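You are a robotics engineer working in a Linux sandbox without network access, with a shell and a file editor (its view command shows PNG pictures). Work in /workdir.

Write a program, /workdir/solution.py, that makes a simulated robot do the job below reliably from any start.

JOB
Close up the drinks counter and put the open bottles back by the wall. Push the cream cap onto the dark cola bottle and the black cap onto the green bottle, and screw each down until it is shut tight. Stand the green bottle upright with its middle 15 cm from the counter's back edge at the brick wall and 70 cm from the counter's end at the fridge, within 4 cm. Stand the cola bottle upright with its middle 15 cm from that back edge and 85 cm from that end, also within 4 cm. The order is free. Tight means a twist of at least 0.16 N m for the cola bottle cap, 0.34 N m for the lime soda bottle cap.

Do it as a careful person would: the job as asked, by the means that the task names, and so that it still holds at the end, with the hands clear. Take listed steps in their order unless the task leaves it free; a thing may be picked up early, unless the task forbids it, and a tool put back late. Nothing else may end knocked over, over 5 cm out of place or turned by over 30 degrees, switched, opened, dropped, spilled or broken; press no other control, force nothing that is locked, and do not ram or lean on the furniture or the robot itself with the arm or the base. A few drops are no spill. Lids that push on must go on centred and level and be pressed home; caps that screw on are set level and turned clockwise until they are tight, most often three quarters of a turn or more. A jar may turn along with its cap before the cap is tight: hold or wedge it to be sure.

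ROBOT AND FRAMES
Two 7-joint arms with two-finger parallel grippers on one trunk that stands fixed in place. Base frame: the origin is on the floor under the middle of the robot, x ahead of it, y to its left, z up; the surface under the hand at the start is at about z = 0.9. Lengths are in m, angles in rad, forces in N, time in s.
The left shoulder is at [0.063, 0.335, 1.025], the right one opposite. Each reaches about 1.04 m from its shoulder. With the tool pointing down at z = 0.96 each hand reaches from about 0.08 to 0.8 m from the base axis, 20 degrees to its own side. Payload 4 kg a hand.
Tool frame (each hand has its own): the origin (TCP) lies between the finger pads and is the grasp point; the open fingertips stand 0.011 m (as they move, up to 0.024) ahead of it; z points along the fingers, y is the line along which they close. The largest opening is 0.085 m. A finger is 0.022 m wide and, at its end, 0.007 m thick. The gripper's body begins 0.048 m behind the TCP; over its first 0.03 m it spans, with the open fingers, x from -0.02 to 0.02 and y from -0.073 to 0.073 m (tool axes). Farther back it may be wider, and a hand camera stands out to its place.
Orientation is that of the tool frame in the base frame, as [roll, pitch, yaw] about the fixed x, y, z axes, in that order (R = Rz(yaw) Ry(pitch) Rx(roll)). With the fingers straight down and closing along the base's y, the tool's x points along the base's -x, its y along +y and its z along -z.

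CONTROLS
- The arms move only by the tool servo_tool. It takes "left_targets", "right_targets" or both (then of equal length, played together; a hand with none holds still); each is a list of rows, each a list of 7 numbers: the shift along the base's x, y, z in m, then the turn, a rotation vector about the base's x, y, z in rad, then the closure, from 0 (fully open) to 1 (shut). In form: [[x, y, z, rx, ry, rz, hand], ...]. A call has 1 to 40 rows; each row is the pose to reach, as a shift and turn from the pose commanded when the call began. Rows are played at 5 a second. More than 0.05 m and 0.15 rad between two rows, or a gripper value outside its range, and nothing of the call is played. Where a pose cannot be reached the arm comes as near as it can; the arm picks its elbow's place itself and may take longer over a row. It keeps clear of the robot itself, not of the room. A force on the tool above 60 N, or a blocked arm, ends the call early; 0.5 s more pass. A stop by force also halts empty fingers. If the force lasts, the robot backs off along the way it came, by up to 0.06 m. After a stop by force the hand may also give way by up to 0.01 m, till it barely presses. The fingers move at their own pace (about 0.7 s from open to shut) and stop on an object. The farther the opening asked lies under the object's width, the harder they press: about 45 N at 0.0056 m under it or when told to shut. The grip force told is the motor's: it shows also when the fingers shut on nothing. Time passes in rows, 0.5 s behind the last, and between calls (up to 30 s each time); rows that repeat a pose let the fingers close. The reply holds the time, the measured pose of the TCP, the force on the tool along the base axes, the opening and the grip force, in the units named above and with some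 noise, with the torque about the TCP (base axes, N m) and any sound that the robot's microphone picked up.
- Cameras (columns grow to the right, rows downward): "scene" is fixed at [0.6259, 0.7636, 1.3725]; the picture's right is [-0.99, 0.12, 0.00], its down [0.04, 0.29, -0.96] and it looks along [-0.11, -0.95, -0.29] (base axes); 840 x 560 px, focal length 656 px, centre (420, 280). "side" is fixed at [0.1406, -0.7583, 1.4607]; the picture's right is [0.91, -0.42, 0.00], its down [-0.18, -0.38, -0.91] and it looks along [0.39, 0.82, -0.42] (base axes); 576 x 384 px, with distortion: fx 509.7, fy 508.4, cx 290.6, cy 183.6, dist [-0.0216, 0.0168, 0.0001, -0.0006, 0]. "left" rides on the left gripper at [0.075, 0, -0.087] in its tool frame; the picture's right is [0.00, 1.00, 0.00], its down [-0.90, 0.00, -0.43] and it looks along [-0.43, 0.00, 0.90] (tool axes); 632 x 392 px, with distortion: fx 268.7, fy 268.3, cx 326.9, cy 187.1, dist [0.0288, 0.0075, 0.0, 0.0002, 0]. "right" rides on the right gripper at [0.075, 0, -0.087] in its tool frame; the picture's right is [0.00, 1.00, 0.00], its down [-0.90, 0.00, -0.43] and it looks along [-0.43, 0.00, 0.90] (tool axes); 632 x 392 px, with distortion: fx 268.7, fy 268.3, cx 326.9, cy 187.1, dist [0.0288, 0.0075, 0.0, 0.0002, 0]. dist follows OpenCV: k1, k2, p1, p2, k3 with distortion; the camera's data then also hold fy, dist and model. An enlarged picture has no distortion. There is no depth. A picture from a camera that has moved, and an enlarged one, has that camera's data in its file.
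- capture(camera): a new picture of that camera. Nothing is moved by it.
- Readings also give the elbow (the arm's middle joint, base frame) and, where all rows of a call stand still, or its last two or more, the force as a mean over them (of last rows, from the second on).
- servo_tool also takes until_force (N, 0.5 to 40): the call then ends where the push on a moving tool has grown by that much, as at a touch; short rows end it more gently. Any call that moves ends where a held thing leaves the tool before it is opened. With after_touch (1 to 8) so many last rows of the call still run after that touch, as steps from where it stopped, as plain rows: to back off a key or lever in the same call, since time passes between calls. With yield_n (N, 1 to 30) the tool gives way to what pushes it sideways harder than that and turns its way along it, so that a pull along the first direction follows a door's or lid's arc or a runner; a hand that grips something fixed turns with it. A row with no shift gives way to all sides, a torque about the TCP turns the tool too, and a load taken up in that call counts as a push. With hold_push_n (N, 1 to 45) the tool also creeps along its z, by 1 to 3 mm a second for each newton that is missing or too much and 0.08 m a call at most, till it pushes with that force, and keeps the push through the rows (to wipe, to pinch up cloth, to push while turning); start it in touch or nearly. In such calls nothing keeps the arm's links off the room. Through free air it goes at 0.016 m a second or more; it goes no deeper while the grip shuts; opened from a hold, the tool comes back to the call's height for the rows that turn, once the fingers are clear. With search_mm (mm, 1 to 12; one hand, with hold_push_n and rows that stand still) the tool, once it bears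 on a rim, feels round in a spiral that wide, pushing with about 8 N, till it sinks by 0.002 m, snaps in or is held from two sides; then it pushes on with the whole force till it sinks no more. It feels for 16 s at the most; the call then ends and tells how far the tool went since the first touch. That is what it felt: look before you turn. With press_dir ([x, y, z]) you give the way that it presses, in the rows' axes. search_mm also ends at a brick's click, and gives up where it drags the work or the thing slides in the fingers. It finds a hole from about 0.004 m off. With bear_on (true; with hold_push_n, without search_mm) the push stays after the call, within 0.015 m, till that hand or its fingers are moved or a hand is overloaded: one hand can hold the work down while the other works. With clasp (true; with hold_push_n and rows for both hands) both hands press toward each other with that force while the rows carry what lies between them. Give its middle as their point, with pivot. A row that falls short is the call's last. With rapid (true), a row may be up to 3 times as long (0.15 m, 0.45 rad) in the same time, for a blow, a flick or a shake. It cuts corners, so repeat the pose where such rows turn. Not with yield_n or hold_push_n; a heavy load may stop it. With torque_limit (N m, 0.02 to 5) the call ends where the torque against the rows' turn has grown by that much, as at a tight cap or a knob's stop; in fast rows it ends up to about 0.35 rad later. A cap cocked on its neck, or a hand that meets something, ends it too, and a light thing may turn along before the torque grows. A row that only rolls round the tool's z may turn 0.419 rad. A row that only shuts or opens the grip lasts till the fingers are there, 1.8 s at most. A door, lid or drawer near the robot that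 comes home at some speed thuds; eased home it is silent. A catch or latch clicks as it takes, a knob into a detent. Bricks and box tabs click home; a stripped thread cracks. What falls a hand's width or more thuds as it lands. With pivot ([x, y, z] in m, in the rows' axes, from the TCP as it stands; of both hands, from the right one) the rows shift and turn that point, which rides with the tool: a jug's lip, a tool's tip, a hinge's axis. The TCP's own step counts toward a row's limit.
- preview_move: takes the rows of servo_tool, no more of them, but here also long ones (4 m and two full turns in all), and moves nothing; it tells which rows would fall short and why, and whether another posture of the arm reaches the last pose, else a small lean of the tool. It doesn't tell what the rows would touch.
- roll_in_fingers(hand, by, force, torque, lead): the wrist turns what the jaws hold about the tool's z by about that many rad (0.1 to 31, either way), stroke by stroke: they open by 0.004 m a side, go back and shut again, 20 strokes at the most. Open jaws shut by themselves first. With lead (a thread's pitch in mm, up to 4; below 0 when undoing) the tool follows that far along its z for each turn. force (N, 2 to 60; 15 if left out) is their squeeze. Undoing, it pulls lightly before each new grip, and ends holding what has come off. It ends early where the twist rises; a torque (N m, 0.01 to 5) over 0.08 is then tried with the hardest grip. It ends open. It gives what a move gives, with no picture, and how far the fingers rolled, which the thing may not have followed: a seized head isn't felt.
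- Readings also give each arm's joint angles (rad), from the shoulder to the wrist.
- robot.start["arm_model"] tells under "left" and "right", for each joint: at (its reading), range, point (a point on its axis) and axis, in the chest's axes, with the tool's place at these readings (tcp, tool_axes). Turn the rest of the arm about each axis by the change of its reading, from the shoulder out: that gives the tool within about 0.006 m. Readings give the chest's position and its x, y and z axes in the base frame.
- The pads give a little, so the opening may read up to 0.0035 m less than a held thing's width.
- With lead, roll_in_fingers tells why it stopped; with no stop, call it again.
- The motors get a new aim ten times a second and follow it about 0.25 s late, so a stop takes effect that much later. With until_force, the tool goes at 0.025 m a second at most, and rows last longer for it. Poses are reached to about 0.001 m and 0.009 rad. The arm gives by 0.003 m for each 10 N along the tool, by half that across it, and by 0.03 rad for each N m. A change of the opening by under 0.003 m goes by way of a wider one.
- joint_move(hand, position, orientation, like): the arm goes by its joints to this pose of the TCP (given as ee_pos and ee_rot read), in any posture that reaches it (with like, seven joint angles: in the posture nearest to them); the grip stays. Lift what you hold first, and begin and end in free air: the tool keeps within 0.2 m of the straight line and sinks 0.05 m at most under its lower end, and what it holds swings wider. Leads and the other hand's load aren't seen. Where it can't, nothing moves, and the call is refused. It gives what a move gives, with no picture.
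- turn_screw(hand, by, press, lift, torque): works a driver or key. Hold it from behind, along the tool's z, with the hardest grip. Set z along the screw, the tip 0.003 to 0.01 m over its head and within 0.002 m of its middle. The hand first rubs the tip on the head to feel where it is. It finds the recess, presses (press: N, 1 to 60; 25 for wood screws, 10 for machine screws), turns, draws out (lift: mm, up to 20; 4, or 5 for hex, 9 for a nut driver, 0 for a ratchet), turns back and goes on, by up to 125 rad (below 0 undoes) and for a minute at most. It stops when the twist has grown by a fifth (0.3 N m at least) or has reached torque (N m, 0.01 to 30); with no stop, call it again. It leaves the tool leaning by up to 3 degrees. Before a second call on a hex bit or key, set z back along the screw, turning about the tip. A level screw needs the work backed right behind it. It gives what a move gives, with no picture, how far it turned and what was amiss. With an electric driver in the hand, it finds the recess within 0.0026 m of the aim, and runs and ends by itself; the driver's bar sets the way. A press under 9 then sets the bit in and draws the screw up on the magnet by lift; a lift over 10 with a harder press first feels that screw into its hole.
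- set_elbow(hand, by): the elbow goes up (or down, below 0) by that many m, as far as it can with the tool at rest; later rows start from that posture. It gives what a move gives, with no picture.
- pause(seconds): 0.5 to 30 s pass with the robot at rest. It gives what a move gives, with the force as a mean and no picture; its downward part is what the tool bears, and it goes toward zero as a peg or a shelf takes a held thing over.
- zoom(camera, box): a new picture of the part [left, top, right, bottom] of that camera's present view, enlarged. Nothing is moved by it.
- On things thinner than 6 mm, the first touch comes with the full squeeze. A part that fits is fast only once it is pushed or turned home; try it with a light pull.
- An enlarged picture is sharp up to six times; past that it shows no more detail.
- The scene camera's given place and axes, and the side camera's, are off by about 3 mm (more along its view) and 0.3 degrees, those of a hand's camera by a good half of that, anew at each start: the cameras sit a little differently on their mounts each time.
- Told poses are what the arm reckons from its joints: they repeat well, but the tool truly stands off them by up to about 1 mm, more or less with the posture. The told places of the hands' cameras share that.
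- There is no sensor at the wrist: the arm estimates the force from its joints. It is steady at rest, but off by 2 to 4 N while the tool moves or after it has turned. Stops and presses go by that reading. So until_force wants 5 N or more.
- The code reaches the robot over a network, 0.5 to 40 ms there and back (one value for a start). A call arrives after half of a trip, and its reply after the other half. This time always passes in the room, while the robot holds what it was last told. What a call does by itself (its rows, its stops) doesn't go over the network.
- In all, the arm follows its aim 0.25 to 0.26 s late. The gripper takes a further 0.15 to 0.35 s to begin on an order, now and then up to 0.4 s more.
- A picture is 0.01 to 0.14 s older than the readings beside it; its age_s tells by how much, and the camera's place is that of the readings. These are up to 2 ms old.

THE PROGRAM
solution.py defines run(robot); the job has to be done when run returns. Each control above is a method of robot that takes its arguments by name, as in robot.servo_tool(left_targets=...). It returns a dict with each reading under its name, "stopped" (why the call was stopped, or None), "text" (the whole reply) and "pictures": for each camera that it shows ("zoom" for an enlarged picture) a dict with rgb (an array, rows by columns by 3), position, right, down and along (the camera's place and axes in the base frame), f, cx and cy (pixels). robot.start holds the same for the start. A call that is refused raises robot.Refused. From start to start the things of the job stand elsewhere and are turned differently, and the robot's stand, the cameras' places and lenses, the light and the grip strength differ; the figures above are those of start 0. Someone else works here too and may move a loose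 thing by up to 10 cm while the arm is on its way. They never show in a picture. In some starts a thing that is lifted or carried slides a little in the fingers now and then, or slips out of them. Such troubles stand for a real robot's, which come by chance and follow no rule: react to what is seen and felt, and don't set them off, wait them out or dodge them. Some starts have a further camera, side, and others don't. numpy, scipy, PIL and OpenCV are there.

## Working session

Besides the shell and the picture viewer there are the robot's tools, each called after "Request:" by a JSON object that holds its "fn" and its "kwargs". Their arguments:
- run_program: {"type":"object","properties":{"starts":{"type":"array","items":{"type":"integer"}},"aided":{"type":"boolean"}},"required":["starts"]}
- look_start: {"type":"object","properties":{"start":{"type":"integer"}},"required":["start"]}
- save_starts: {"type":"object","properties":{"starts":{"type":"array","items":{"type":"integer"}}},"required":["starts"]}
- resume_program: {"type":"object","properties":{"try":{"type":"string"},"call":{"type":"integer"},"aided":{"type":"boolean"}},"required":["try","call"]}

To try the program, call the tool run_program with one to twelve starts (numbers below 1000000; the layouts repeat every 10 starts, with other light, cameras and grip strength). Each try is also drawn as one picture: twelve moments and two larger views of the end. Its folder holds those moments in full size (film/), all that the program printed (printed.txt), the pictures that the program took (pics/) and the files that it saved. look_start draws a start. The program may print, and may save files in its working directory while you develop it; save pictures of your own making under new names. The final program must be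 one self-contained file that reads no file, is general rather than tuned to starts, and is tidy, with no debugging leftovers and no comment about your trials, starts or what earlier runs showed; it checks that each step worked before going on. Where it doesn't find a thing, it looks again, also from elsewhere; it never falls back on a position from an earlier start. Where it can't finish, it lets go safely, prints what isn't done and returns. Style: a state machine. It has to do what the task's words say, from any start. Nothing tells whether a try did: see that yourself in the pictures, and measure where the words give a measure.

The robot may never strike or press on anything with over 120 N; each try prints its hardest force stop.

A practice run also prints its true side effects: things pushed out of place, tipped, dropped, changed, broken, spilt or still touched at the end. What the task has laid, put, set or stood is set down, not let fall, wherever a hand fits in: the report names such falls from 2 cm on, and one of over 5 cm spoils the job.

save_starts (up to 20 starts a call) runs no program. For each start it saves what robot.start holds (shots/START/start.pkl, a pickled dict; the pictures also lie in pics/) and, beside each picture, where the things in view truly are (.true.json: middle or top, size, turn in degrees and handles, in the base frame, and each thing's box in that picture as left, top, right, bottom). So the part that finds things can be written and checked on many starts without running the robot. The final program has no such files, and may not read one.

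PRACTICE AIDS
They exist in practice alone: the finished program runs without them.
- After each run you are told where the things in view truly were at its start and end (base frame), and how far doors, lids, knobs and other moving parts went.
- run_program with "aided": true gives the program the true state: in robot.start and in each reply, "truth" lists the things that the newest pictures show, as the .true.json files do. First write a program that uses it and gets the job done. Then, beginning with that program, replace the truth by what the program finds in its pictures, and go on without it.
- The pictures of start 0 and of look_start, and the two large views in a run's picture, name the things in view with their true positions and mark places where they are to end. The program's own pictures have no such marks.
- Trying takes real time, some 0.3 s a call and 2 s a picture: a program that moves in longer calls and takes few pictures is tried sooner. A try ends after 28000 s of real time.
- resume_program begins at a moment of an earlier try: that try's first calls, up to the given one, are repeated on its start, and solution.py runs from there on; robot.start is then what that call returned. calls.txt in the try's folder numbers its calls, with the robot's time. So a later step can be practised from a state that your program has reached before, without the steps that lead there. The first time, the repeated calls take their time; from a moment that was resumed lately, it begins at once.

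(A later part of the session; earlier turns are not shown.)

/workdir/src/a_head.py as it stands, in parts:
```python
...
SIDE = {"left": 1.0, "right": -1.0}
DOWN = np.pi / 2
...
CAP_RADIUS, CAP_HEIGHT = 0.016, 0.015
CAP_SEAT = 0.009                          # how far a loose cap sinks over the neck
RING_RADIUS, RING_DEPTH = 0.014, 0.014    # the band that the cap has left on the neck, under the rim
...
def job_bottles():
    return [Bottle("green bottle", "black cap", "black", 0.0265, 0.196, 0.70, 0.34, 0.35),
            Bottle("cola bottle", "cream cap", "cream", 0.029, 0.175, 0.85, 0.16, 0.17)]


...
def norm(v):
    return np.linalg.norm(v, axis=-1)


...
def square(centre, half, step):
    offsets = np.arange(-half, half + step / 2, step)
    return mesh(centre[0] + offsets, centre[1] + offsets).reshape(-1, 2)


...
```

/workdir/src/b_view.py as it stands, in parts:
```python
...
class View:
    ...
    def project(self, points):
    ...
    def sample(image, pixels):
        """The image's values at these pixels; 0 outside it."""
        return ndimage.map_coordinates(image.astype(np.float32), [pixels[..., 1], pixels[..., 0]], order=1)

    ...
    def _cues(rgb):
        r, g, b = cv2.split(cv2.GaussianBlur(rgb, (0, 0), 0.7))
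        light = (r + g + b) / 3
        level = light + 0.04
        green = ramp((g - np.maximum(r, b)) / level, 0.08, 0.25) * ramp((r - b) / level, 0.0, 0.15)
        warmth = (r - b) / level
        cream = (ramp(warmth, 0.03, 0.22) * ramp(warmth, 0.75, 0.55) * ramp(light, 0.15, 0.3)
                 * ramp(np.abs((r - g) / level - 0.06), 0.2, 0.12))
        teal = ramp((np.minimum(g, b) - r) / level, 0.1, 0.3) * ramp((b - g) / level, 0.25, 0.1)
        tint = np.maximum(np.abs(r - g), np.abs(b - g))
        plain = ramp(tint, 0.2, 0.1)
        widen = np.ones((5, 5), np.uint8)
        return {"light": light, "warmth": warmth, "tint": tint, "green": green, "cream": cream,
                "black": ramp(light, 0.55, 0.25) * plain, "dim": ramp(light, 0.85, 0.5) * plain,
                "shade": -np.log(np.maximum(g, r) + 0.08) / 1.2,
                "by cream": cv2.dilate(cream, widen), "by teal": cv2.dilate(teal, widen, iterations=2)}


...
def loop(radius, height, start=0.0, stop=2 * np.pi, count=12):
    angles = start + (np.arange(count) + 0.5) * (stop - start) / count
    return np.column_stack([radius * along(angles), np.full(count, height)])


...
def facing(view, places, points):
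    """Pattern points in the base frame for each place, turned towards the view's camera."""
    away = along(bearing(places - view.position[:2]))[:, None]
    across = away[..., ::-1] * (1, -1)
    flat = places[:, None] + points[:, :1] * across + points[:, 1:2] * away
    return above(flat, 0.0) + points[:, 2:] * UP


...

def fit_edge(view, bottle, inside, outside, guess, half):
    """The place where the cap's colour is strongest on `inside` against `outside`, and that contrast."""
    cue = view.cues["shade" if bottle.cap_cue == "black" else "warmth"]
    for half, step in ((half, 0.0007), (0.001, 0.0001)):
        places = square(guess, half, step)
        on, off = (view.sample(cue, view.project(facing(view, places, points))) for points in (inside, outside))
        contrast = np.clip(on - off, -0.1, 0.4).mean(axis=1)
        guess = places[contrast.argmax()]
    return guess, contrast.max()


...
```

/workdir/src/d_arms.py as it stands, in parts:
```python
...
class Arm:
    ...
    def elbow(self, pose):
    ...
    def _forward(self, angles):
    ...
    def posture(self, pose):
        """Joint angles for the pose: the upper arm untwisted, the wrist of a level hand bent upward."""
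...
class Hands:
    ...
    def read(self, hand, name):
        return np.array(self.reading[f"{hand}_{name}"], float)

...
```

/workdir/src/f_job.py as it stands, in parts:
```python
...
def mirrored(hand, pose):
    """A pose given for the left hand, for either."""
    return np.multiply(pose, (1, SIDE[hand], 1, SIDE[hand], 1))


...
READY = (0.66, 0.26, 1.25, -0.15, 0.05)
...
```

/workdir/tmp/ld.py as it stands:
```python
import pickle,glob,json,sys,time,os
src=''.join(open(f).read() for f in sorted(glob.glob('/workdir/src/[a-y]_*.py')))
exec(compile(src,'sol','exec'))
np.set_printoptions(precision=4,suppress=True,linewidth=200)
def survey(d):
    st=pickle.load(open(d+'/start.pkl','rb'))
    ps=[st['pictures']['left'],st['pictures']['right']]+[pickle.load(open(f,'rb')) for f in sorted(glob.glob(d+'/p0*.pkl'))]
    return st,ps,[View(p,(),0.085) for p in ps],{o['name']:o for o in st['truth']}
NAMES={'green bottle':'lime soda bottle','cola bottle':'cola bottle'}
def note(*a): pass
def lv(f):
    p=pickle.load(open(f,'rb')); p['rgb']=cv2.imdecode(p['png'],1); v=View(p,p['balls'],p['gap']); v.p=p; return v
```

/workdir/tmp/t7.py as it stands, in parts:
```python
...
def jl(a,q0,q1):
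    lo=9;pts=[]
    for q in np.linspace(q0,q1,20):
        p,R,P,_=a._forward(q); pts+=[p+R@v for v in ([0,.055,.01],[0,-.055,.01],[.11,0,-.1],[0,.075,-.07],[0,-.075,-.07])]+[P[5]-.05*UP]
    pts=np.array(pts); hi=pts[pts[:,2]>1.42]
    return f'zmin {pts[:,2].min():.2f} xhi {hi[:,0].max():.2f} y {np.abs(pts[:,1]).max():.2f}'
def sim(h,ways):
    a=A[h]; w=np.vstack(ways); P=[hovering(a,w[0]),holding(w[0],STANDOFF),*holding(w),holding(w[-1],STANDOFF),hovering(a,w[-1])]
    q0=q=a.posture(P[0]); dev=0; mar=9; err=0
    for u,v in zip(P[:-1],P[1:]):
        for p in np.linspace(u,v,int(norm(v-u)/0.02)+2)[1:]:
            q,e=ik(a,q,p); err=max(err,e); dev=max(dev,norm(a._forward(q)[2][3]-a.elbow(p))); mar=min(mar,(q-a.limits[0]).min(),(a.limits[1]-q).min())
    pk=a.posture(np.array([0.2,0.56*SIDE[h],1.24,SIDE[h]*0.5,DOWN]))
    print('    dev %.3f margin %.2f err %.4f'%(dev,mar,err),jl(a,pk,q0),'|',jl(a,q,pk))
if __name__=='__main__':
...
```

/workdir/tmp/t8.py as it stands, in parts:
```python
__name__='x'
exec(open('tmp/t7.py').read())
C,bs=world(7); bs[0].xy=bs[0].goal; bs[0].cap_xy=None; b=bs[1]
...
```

View /workdir/tmp/a.png

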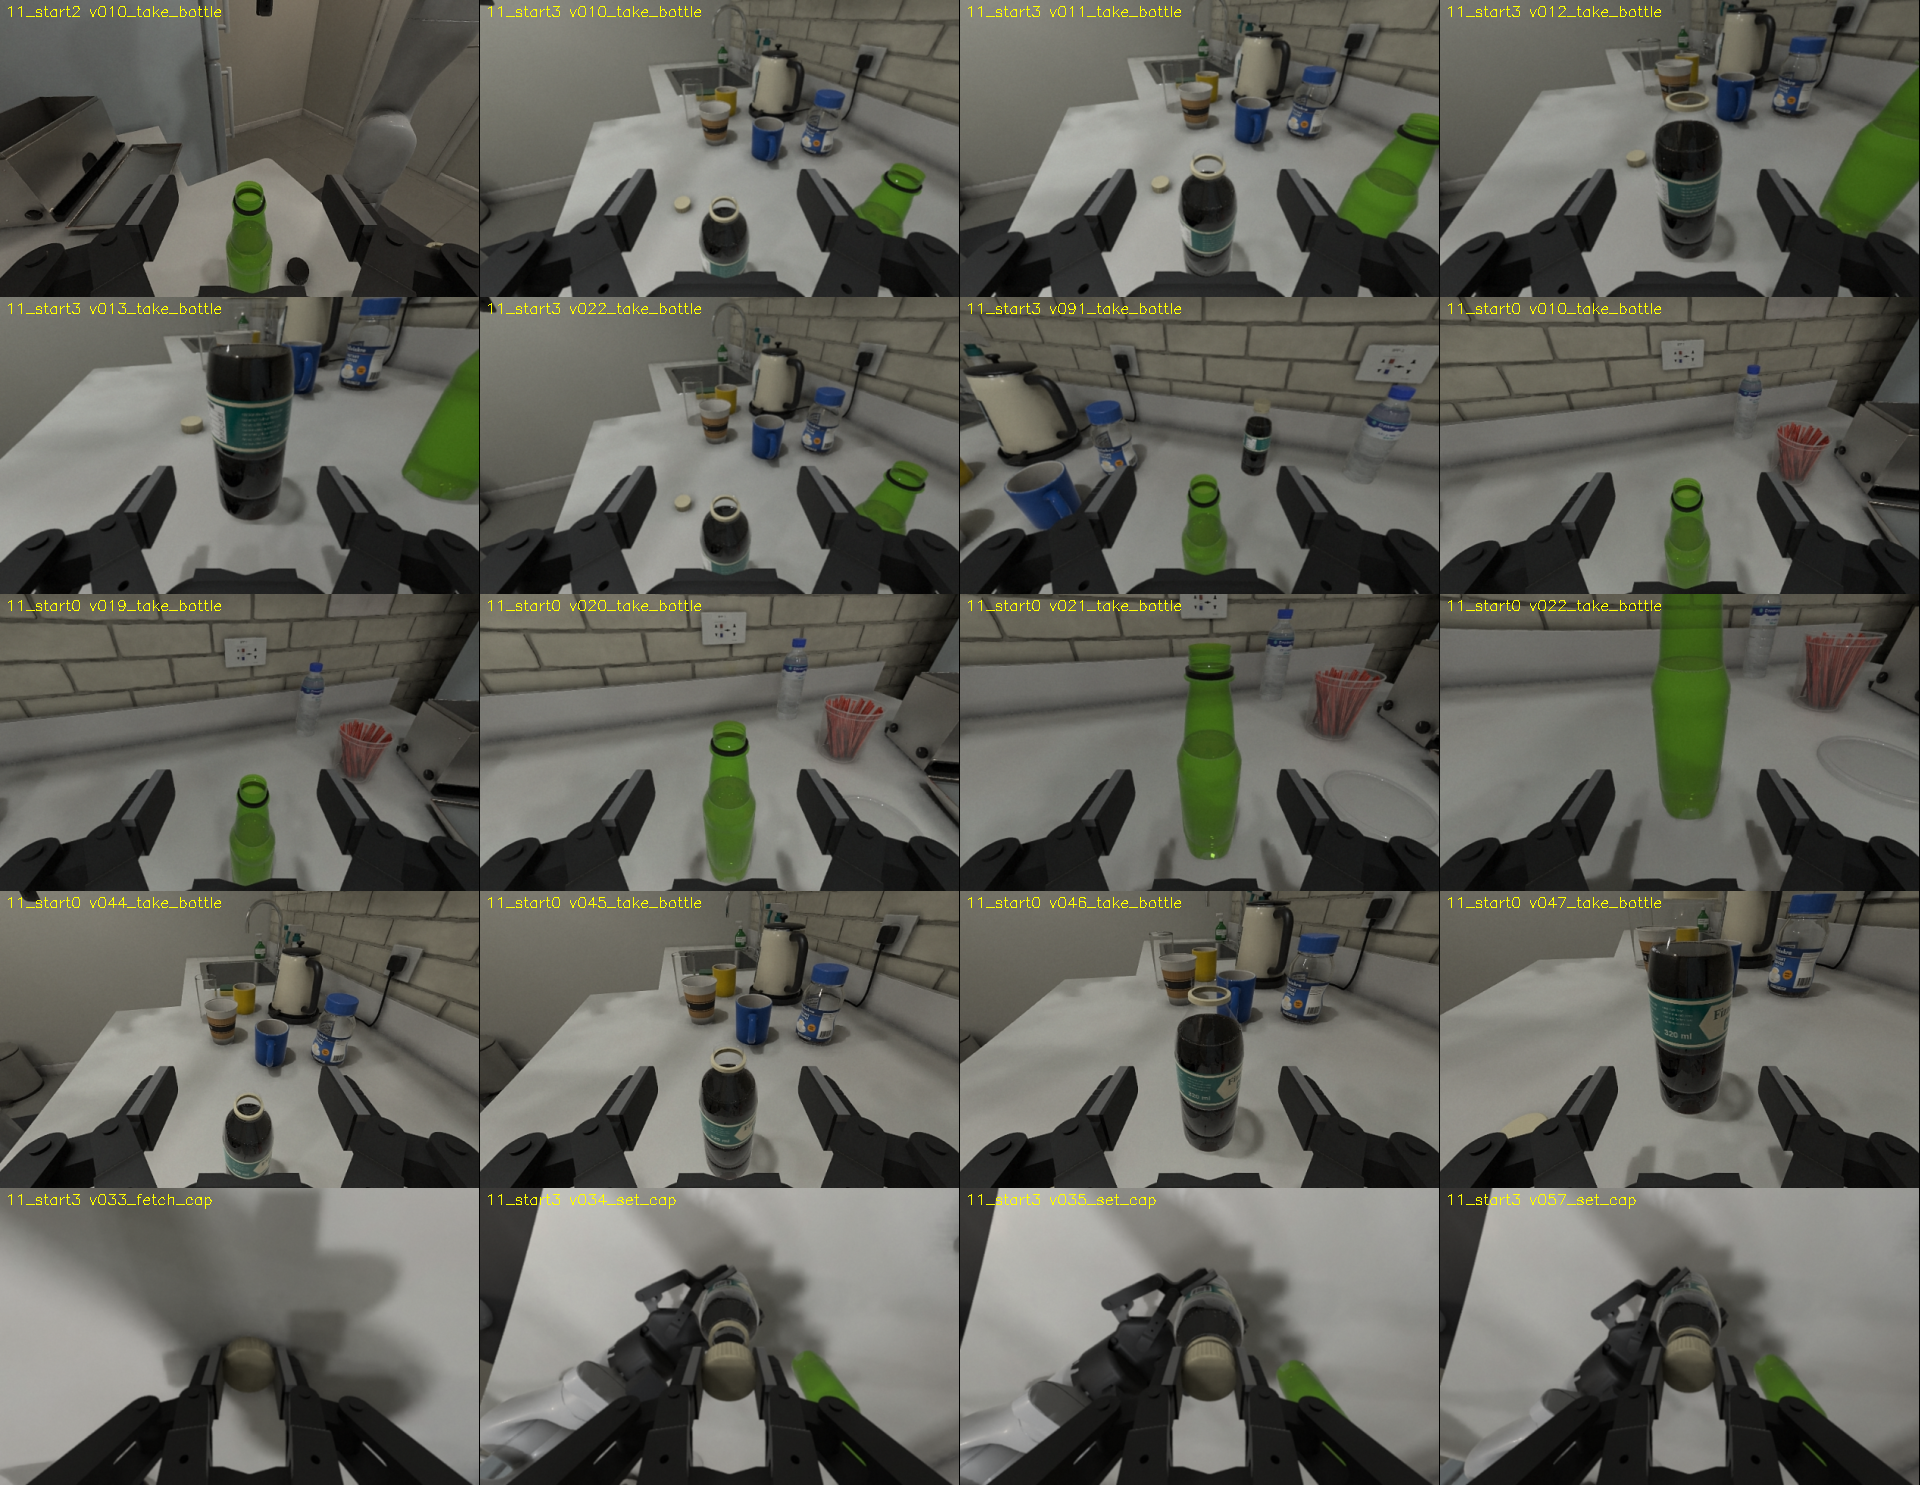

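```bash
cd /workdir && python3 - <<'E'
s=open('src/b_view.py').read()
s=s[:s.index("def fit_edge")]+'''def edge_contrast(view, bottle, places, inside, outside):
    """For each place, how much more of the cap's colour there is on `inside` than on `outside`."""
    cue = -view.cues["light"] if bottle.cap_cue == "black" else 4 * view.cues["yellow"]
    on, off = (view.sample(cue, view.project(facing(view, places, points))) for points in (inside, outside))
    return np.arcsinh((on - off) / 0.1).mean(axis=1)


def fit_edge(view, bottle, inside, outside, guess, half):
    """The place within `half` of the guess where these edges fit best, and their contrast there."""
    for half, step in ((half, 0.0007), (0.0007, 0.0001)):
        places = square(guess, half, step)
        contrast = edge_contrast(view, bottle, places, inside, outside)
        guess = places[contrast.argmax()]
    return guess, contrast.max()


def fit_cap(view, bottle, guess, foot=0.0, half=0.007, spread=DOWN):
    """Fits the outline of a cap whose lower edge is at the height `foot`: the arcs, `spread` to
    either side, that face the camera and that face away from it."""
    inside, outside = (np.vstack([loop(radius, foot + CAP_HEIGHT, DOWN - spread, DOWN + spread, 30),
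                                  loop(radius, foot, -DOWN - spread, -DOWN + spread, 30)])
                       for radius in (CAP_RADIUS - 0.0007, CAP_RADIUS + 0.0007))
    return fit_edge(view, bottle, inside, outside, guess, half)


def fit_neck(view, bottle):
    """Fits the ring on the bottle's neck, or the cap where that is on."""
    if bottle.cap_on:
        return fit_cap(view, bottle, bottle.xy, bottle.height - CAP_SEAT - 0.002, 0.016)
    inside, inner, outer = (loop(RING_RADIUS + offset, bottle.height - RING_DEPTH, count=48)
                            for offset in (0.0, -0.0035, 0.0035))
    return fit_edge(view, bottle, np.vstack([inside, inside]), np.vstack([inner, outer]), bottle.xy, 0.016)

'''
s=s.replace('''                "shade": -np.log(np.maximum(g, r) + 0.08) / 1.2,
''','').replace('"warmth": warmth, "tint"','"warmth": warmth, "yellow": r - b, "tint"')
open('src/b_view.py','w').write(s)
E
cat > tmp/t9.py <<'E'
exec(open('tmp/ld.py').read())
bs=job_bottles()
for d in sys.argv[1:]:
  for f in sorted(glob.glob(d+'/v*')):
    k=f.split('/')[-1][5:-4]
    if k not in('take_bottle','sight_neck','fetch_cap','set_cap','screw'): continue
    v=lv(f); T=v.p['truth']
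    x=-0.9*v.axes[1]-0.43*v.axes[2]; z=-0.43*v.axes[1]+0.9*v.axes[2]; tcp=v.position-0.075*x+0.087*z
    hd=x[:2]/norm(x[:2]) if abs(z[2])>0.9 else z[:2]/norm(z[:2]); R=np.array([hd,[hd[1],-hd[0]]])
    sfx=' cap' if 'cap' in k else ''
    b=min(bs,key=lambda b:norm(T[NAMES[b.name]+sfx]['centre'][:2]-tcp[:2])); c=np.array(T[NAMES[b.name]+sfx]['centre']); b.xy=c[:2]+0.003; b.cap_on=k=='screw'
    if not sfx:
        if tcp[2]<1.06: continue
        xy,con=fit_neck(v,b); print(f[9:-4],b.cap_cue,round(tcp[2]-.9,2),(1000*R@(xy-c[:2])).round(1),round(float(con),2))
    elif v.p['gap']>0.04:
        if abs(tcp[2]-0.9625)<0.01: xy,con=fit_cap(v,b,c[:2]); print(f[9:-4],b.cap_cue,round(tcp[2]-.9,2),(1000*R@(xy-c[:2])).round(1),round(float(con),2))
    else:
        foot=tcp[2]-0.925; r=[(fit_cap(v,b,tcp[:2],foot+dz,0.009,1.2),dz) for dz in np.arange(-0.01,0.0141,0.001)]
        (xy,con),dz=max(r,key=lambda a:a[0][1]); print(f[9:-4],'   held',b.cap_cue,(1000*R@(xy-tcp[:2])).round(1),'dz',round(dz*1000),round(float(con),2),'true',(1000*R@(c[:2]-tcp[:2])).round(1),round(1000*(c[2]-tcp[2]+0.0175),1),'at0',(1000*R@(r[10][0][0]-tcp[:2])).round(1))
E
python3 tmp/t9.py runs/011_start[03]
```

```text
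start0/v010_take_bottle black 0.25 [-1.5 -2.1] 1.97
start0/v019_take_bottle black 0.25 [-1.3 -2.1] 1.95
start0/v020_take_bottle black 0.19 [-1.5 -2.1] 1.49
start0/v025_sight_neck black 0.24 [-0.6 -0.4] 0.84
start0/v026_sight_neck black 0.24 [-0.9 -0.4] 2.0
start0/v028_fetch_cap black 0.06 [-0.9  0.4] 1.77
start0/v030_fetch_cap    held black [-3.3 -0.2] dz -3 1.81 true [ 0.1 -0.5] 1.0 at0 [-1.  -0.2]
start0/v031_set_cap    held black [-3.7 -0. ] dz 4 2.29 true [-0.7 -0.3] 8.0 at0 [-6.9  0.1]
start0/v032_set_cap    held black [-3.9 -0. ] dz 4 1.79 true [-0.1  0.5] 8.3 at0 [-8.   0.1]
start0/v033_screw black 0.24 [0.2 0.2] 2.02
start0/v044_take_bottle cream 0.25 [-2.2 -0.8] 2.43
start0/v045_take_bottle cream 0.19 [-3.  -0.9] 2.26
start0/v050_sight_neck cream 0.22 [-1.5 -2.2] 2.18
start0/v051_sight_neck cream 0.22 [-2.5 -0.9] 2.28
start0/v053_fetch_cap cream 0.06 [-2.4 -1.3] 1.71
start0/v055_fetch_cap    held cream [-2.  -1.3] dz -2 1.59 true [ 1.3 -0.5] -0.3 at0 [-0.6 -1.3]
start0/v056_set_cap    held cream [-1.6 -1.2] dz -2 1.56 true [ 1.  -0.1] -0.0 at0 [-0.3 -1.2]
start0/v057_set_cap    held cream [-2.  -1.4] dz -2 1.45 true [ 1.  -0.4] -1.0 at0 [-0.6 -1.3]
start0/v066_take_bottle cream 0.25 [-2. -1.] 2.29
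start0/v067_take_bottle cream 0.19 [-2.8 -1.1] 2.08
start0/v072_sight_neck cream 0.22 [-2.3 -2.1] 2.17
start0/v073_sight_neck cream 0.22 [-1.6 -0.8] 2.26
start0/v075_fetch_cap cream 0.06 [-2.6 -1. ] 1.73
start0/v077_fetch_cap    held cream [-2.4 -1.2] dz -3 1.57 true [1.2 0.2] -0.8 at0 [-0.4 -1.2]
start0/v078_set_cap    held cream [-1.7 -1.3] dz -2 1.52 true [ 0.6 -1.1] -1.0 at0 [-0.3 -1.3]
start0/v079_set_cap    held cream [ 4.2 -1.1] dz 4 1.39 true [ 0.5 -0.3] -1.0 at0 [ 2.  -1.2]
start0/v080_screw cream 0.24 [-1.6 -1. ] 1.94
start3/v010_take_bottle cream 0.25 [ 0.8 -2.4] 2.31
start3/v011_take_bottle cream 0.19 [ 1.1 -2.1] 2.18
start3/v022_take_bottle cream 0.25 [ 0.9 -2.5] 2.35
start3/v023_take_bottle cream 0.19 [ 1.1 -2. ] 2.2
start3/v028_sight_neck cream 0.22 [1.4 1. ] 2.23
start3/v029_sight_neck cream 0.22 [0.7 0. ] 2.24
start3/v031_fetch_cap cream 0.06 [1.1 0.7] 1.37
start3/v033_fetch_cap    held cream [-0.   0.4] dz -2 1.15 true [0.  0.5] -0.2 at0 [1.3 0.5]
start3/v034_set_cap    held cream [-0.   0.4] dz 5 1.54 true [-0.1  0.5] 6.4 at0 [-3.4  0. ]
start3/v035_set_cap    held cream [7.1 0.4] dz 12 1.42 true [-0.4  0.2] 6.6 at0 [1.3 0.1]
start3/v044_take_bottle cream 0.25 [ 1.7 -2. ] 2.33
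start3/v045_take_bottle cream 0.19 [ 2.1 -1.8] 2.14
start3/v050_sight_neck cream 0.22 [1.6 1. ] 2.23
start3/v051_sight_neck cream 0.22 [0.7 0.1] 2.23
start3/v053_fetch_cap cream 0.06 [1.8 0.3] 1.36
start3/v055_fetch_cap    held cream [0.  0.4] dz -2 1.14 true [ 0.6 -0.8] 0.5 at0 [1.5 0.4]
start3/v056_set_cap    held cream [0.9 0.4] dz -1 1.58 true [ 0.2 -0.1] -0.2 at0 [1.7 0.4]
start3/v057_set_cap    held cream [0.1 0.3] dz -2 1.45 true [0.4 0.6] -0.2 at0 [1.4 0.3]
start3/v066_take_bottle cream 0.25 [ 1.1 -1.8] 2.3
start3/v067_take_bottle cream 0.19 [ 1.4 -1.8] 2.16
start3/v072_sight_neck cream 0.22 [1.2 1. ] 2.23
start3/v073_sight_neck cream 0.22 [0.3 0.2] 2.23
start3/v075_fetch_cap cream 0.06 [0.8 0.1] 1.34
start3/v077_fetch_cap    held cream [-0.2  0.5] dz -3 1.13 true [0.3 0.1] -0.6 at0 [1.8 0.5]
start3/v078_set_cap    held cream [0.7 0.4] dz -2 1.57 true [-0.4 -0.1] -0.8 at0 [2.2 0.4]
start3/v079_set_cap    held cream [6.6 0.4] dz 4 1.43 true [-0.1 -0.5] -0.9 at0 [4.2 0.4]
start3/v080_screw cream 0.25 [ 2.4 -0.1] 1.91
start3/v091_take_bottle black 0.25 [-0.2 -1.1] 1.89
```

```bash
cd /workdir && python3 - <<'E'
s=open('tmp/t7.py').read()
s=s.replace("    for u,v in zip(P[:-1],P[1:]):\n","    D=[]\n    for u,v in zip(P[:-1],P[1:]):\n        D.append(int(100*norm(a._forward(q)[2][3]-a.elbow(u))))\n")
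s=s.replace("pk=a.posture(np.array([0.2,0.56*SIDE[h],1.24,SIDE[h]*0.5,DOWN]))","pk=a.posture(mirrored(h,READY))").replace("jl(a,q,pk))","jl(a,q,pk),D[:3],D[3::3])").replace("hi[:,0].max()","hi[:,0].max(initial=0)")
open('tmp/t7.py','w').write(s)
E
python3 tmp/t7.py
```

```text
0 [('gree', 'left', 0.6), ('cola', 'left', 1.32), ('cola', 'right', 1.03)] 1.3
    dev 0.019 margin 0.40 err 0.0002 zmin 1.19 xhi 0.00 y 0.34 | zmin 1.13 xhi 0.00 y 0.34 [0, 1, 0] [0, 1, 0, 0, 0, 0, 1, 1, 1]
0 [('cola', 'left', 1.3), ('cola', 'right', 0.71)] 1.7
    dev 0.090 margin 0.29 err 0.0002 zmin 1.19 xhi 0.60 y 0.34 | zmin 1.19 xhi 0.00 y 0.35 [0, 0, 0] [0, 0, 0, 1, 1, 1, 2, 7]
1 [('gree', 'left', 1.65), ('gree', 'right', 1.36)] 1.4
    dev 0.093 margin 0.16 err 0.0002 zmin 1.19 xhi 0.00 y 0.34 | zmin 1.13 xhi 0.00 y 0.34 [0, 0, 1] [2, 6, 9, 8, 7, 5, 4, 3, 3, 2, 2, 3]
1 [('cola', 'right', 0.57)] 0.4
    dev 0.097 margin 0.32 err 0.0002 zmin 1.19 xhi 0.00 y 0.34 | zmin 1.13 xhi 0.00 y 0.34 [0, 0, 0] [0, 0, 1, 1, 1, 3, 8, 6]
2 [('gree', 'left', 1.08), ('cola', 'left', 1.38)] 1.9
    dev 0.013 margin 0.48 err 0.0002 zmin 1.19 xhi 0.59 y 0.34 | zmin 1.13 xhi 0.00 y 0.34 [0, 0, 0] [0, 1, 1, 0, 0, 0, 0, 0, 0]
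2 [('cola', 'left', 1.41)] 1.8
    dev 0.046 margin 0.29 err 0.0002 zmin 1.19 xhi 0.00 y 0.34 | zmin 1.13 xhi 0.00 y 0.34 [0, 0, 1] [1, 0, 0, 1, 1, 0, 0, 0, 1, 1, 3]
3 [('gree', 'left', 4.56), ('gree', 'right', 1.72), ('cola', 'right', 0.62)] 1.1
    dev 0.013 margin 0.22 err 0.0002 zmin 1.19 xhi 0.00 y 0.34 | zmin 1.13 xhi 0.00 y 0.34 [0, 0, 1] [1, 0, 0, 1, 1, 1, 1, 0, 0]
3 [('gree', 'left', 1.32), ('gree', 'right', 0.93)] 1.1
    dev 0.039 margin 0.40 err 0.0002 zmin 1.19 xhi 0.00 y 0.34 | zmin 1.13 xhi 0.00 y 0.34 [0, 1, 1] [1, 2, 3, 3, 2, 1, 1, 0, 0, 0, 1, 1]
4 [('gree', 'left', 2.56), ('gree', 'right', 2.87), ('cola', 'right', 0.65)] 2.9
    dev 0.019 margin 0.31 err 0.0002 zmin 1.19 xhi 0.00 y 0.34 | zmin 1.19 xhi 0.00 y 0.34 [0, 0, 1] [1, 1, 0, 0, 0, 0, 0, 0, 0, 0]
4 [('gree', 'left', 1.27)] 1.8
    dev 0.080 margin 0.22 err 0.0002 zmin 1.19 xhi 0.00 y 0.34 | zmin 1.13 xhi 0.00 y 0.34 [0, 1, 0] [0, 0, 1, 1, 1, 0, 0, 0, 1, 3, 6, 7]
5 [('gree', 'left', 0.99), ('cola', 'left', 2.07), ('cola', 'right', 0.78)] 3.5
    dev 0.119 margin 0.26 err 0.0002 zmin 1.19 xhi 0.00 y 0.34 | zmin 1.19 xhi 0.00 y 0.35 [0, 0, 0] [0, 0, 1, 1, 1, 2, 2, 3, 5, 10]
5 [('gree', 'left', 0.67)] 1.8
    dev 0.203 margin 0.36 err 0.0002 zmin 1.19 xhi 0.00 y 0.34 | zmin 1.14 xhi 0.00 y 0.40 [0, 0, 0] [0, 1, 2, 2, 3, 3, 3, 5, 11]
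6 [('gree', 'left', 0.64), ('cola', 'left', 3.38), ('cola', 'right', 4.54)] 1.2
    dev 0.039 margin 0.26 err 0.0002 zmin 1.19 xhi 0.00 y 0.36 | zmin 1.13 xhi 0.00 y 0.34 [0, 0, 2] [2, 2, 2, 3, 3, 3, 2, 1, 1]
6 [('cola', 'left', 2.28), ('cola', 'right', 1.04)] 1.9
    dev 0.027 margin 0.33 err 0.0002 zmin 1.19 xhi 0.00 y 0.34 | zmin 1.13 xhi 0.00 y 0.34 [0, 0, 0] [0, 0, 0, 0, 1, 1, 2, 2, 2, 0]
7 [('gree', 'left', 1.78), ('cola', 'left', 2.29)] 2.3
    dev 0.025 margin 0.18 err 0.0002 zmin 1.13 xhi 0.60 y 0.34 | zmin 1.13 xhi 0.00 y 0.34 [0, 1, 1] [1, 1, 1, 1, 1, 1, 1, 1, 1]
7 [('cola', 'left', 2.56)] 1.9
    dev 0.125 margin 0.16 err 0.0002 zmin 1.19 xhi 0.00 y 0.34 | zmin 1.13 xhi 0.00 y 0.34 [0, 0, 2] [2, 4, 8, 11, 11, 10, 9, 7, 7, 6, 5, 5, 5]
8 [('gree', 'left', 0.65), ('cola', 'left', 3.98), ('cola', 'right', 2.54)] 3.5
    dev 0.025 margin 0.22 err 0.0002 zmin 1.19 xhi 0.00 y 0.34 | zmin 1.13 xhi 0.00 y 0.34 [0, 0, 0] [0, 0, 0, 1, 1, 2, 2, 2, 0]
8 [('cola', 'left', 1.57), ('cola', 'right', 0.74)] 1.8
    dev 0.058 margin 0.49 err 0.0002 zmin 1.19 xhi 0.00 y 0.34 | zmin 1.13 xhi 0.00 y 0.34 [0, 0, 1] [1, 2, 2, 2, 1, 1, 1, 0, 3]
9 [('gree', 'left', 4.13), ('cola', 'left', 1.7), ('cola', 'right', 3.07)] 2.1
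    dev 0.067 margin 0.19 err 0.0002 zmin 1.19 xhi 0.00 y 0.34 | zmin 1.13 xhi 0.00 y 0.34 [0, 0, 1] [0, 0, 0, 0, 2, 4, 5, 6, 6, 6, 4]
9 [('gree', 'left', 0.76)] 1.8
    dev 0.063 margin 0.31 err 0.0002 zmin 1.19 xhi 0.00 y 0.36 | zmin 1.19 xhi 0.00 y 0.34 [0, 0, 1] [1, 2, 2, 2, 2, 2, 1, 1, 1, 2, 6]
```

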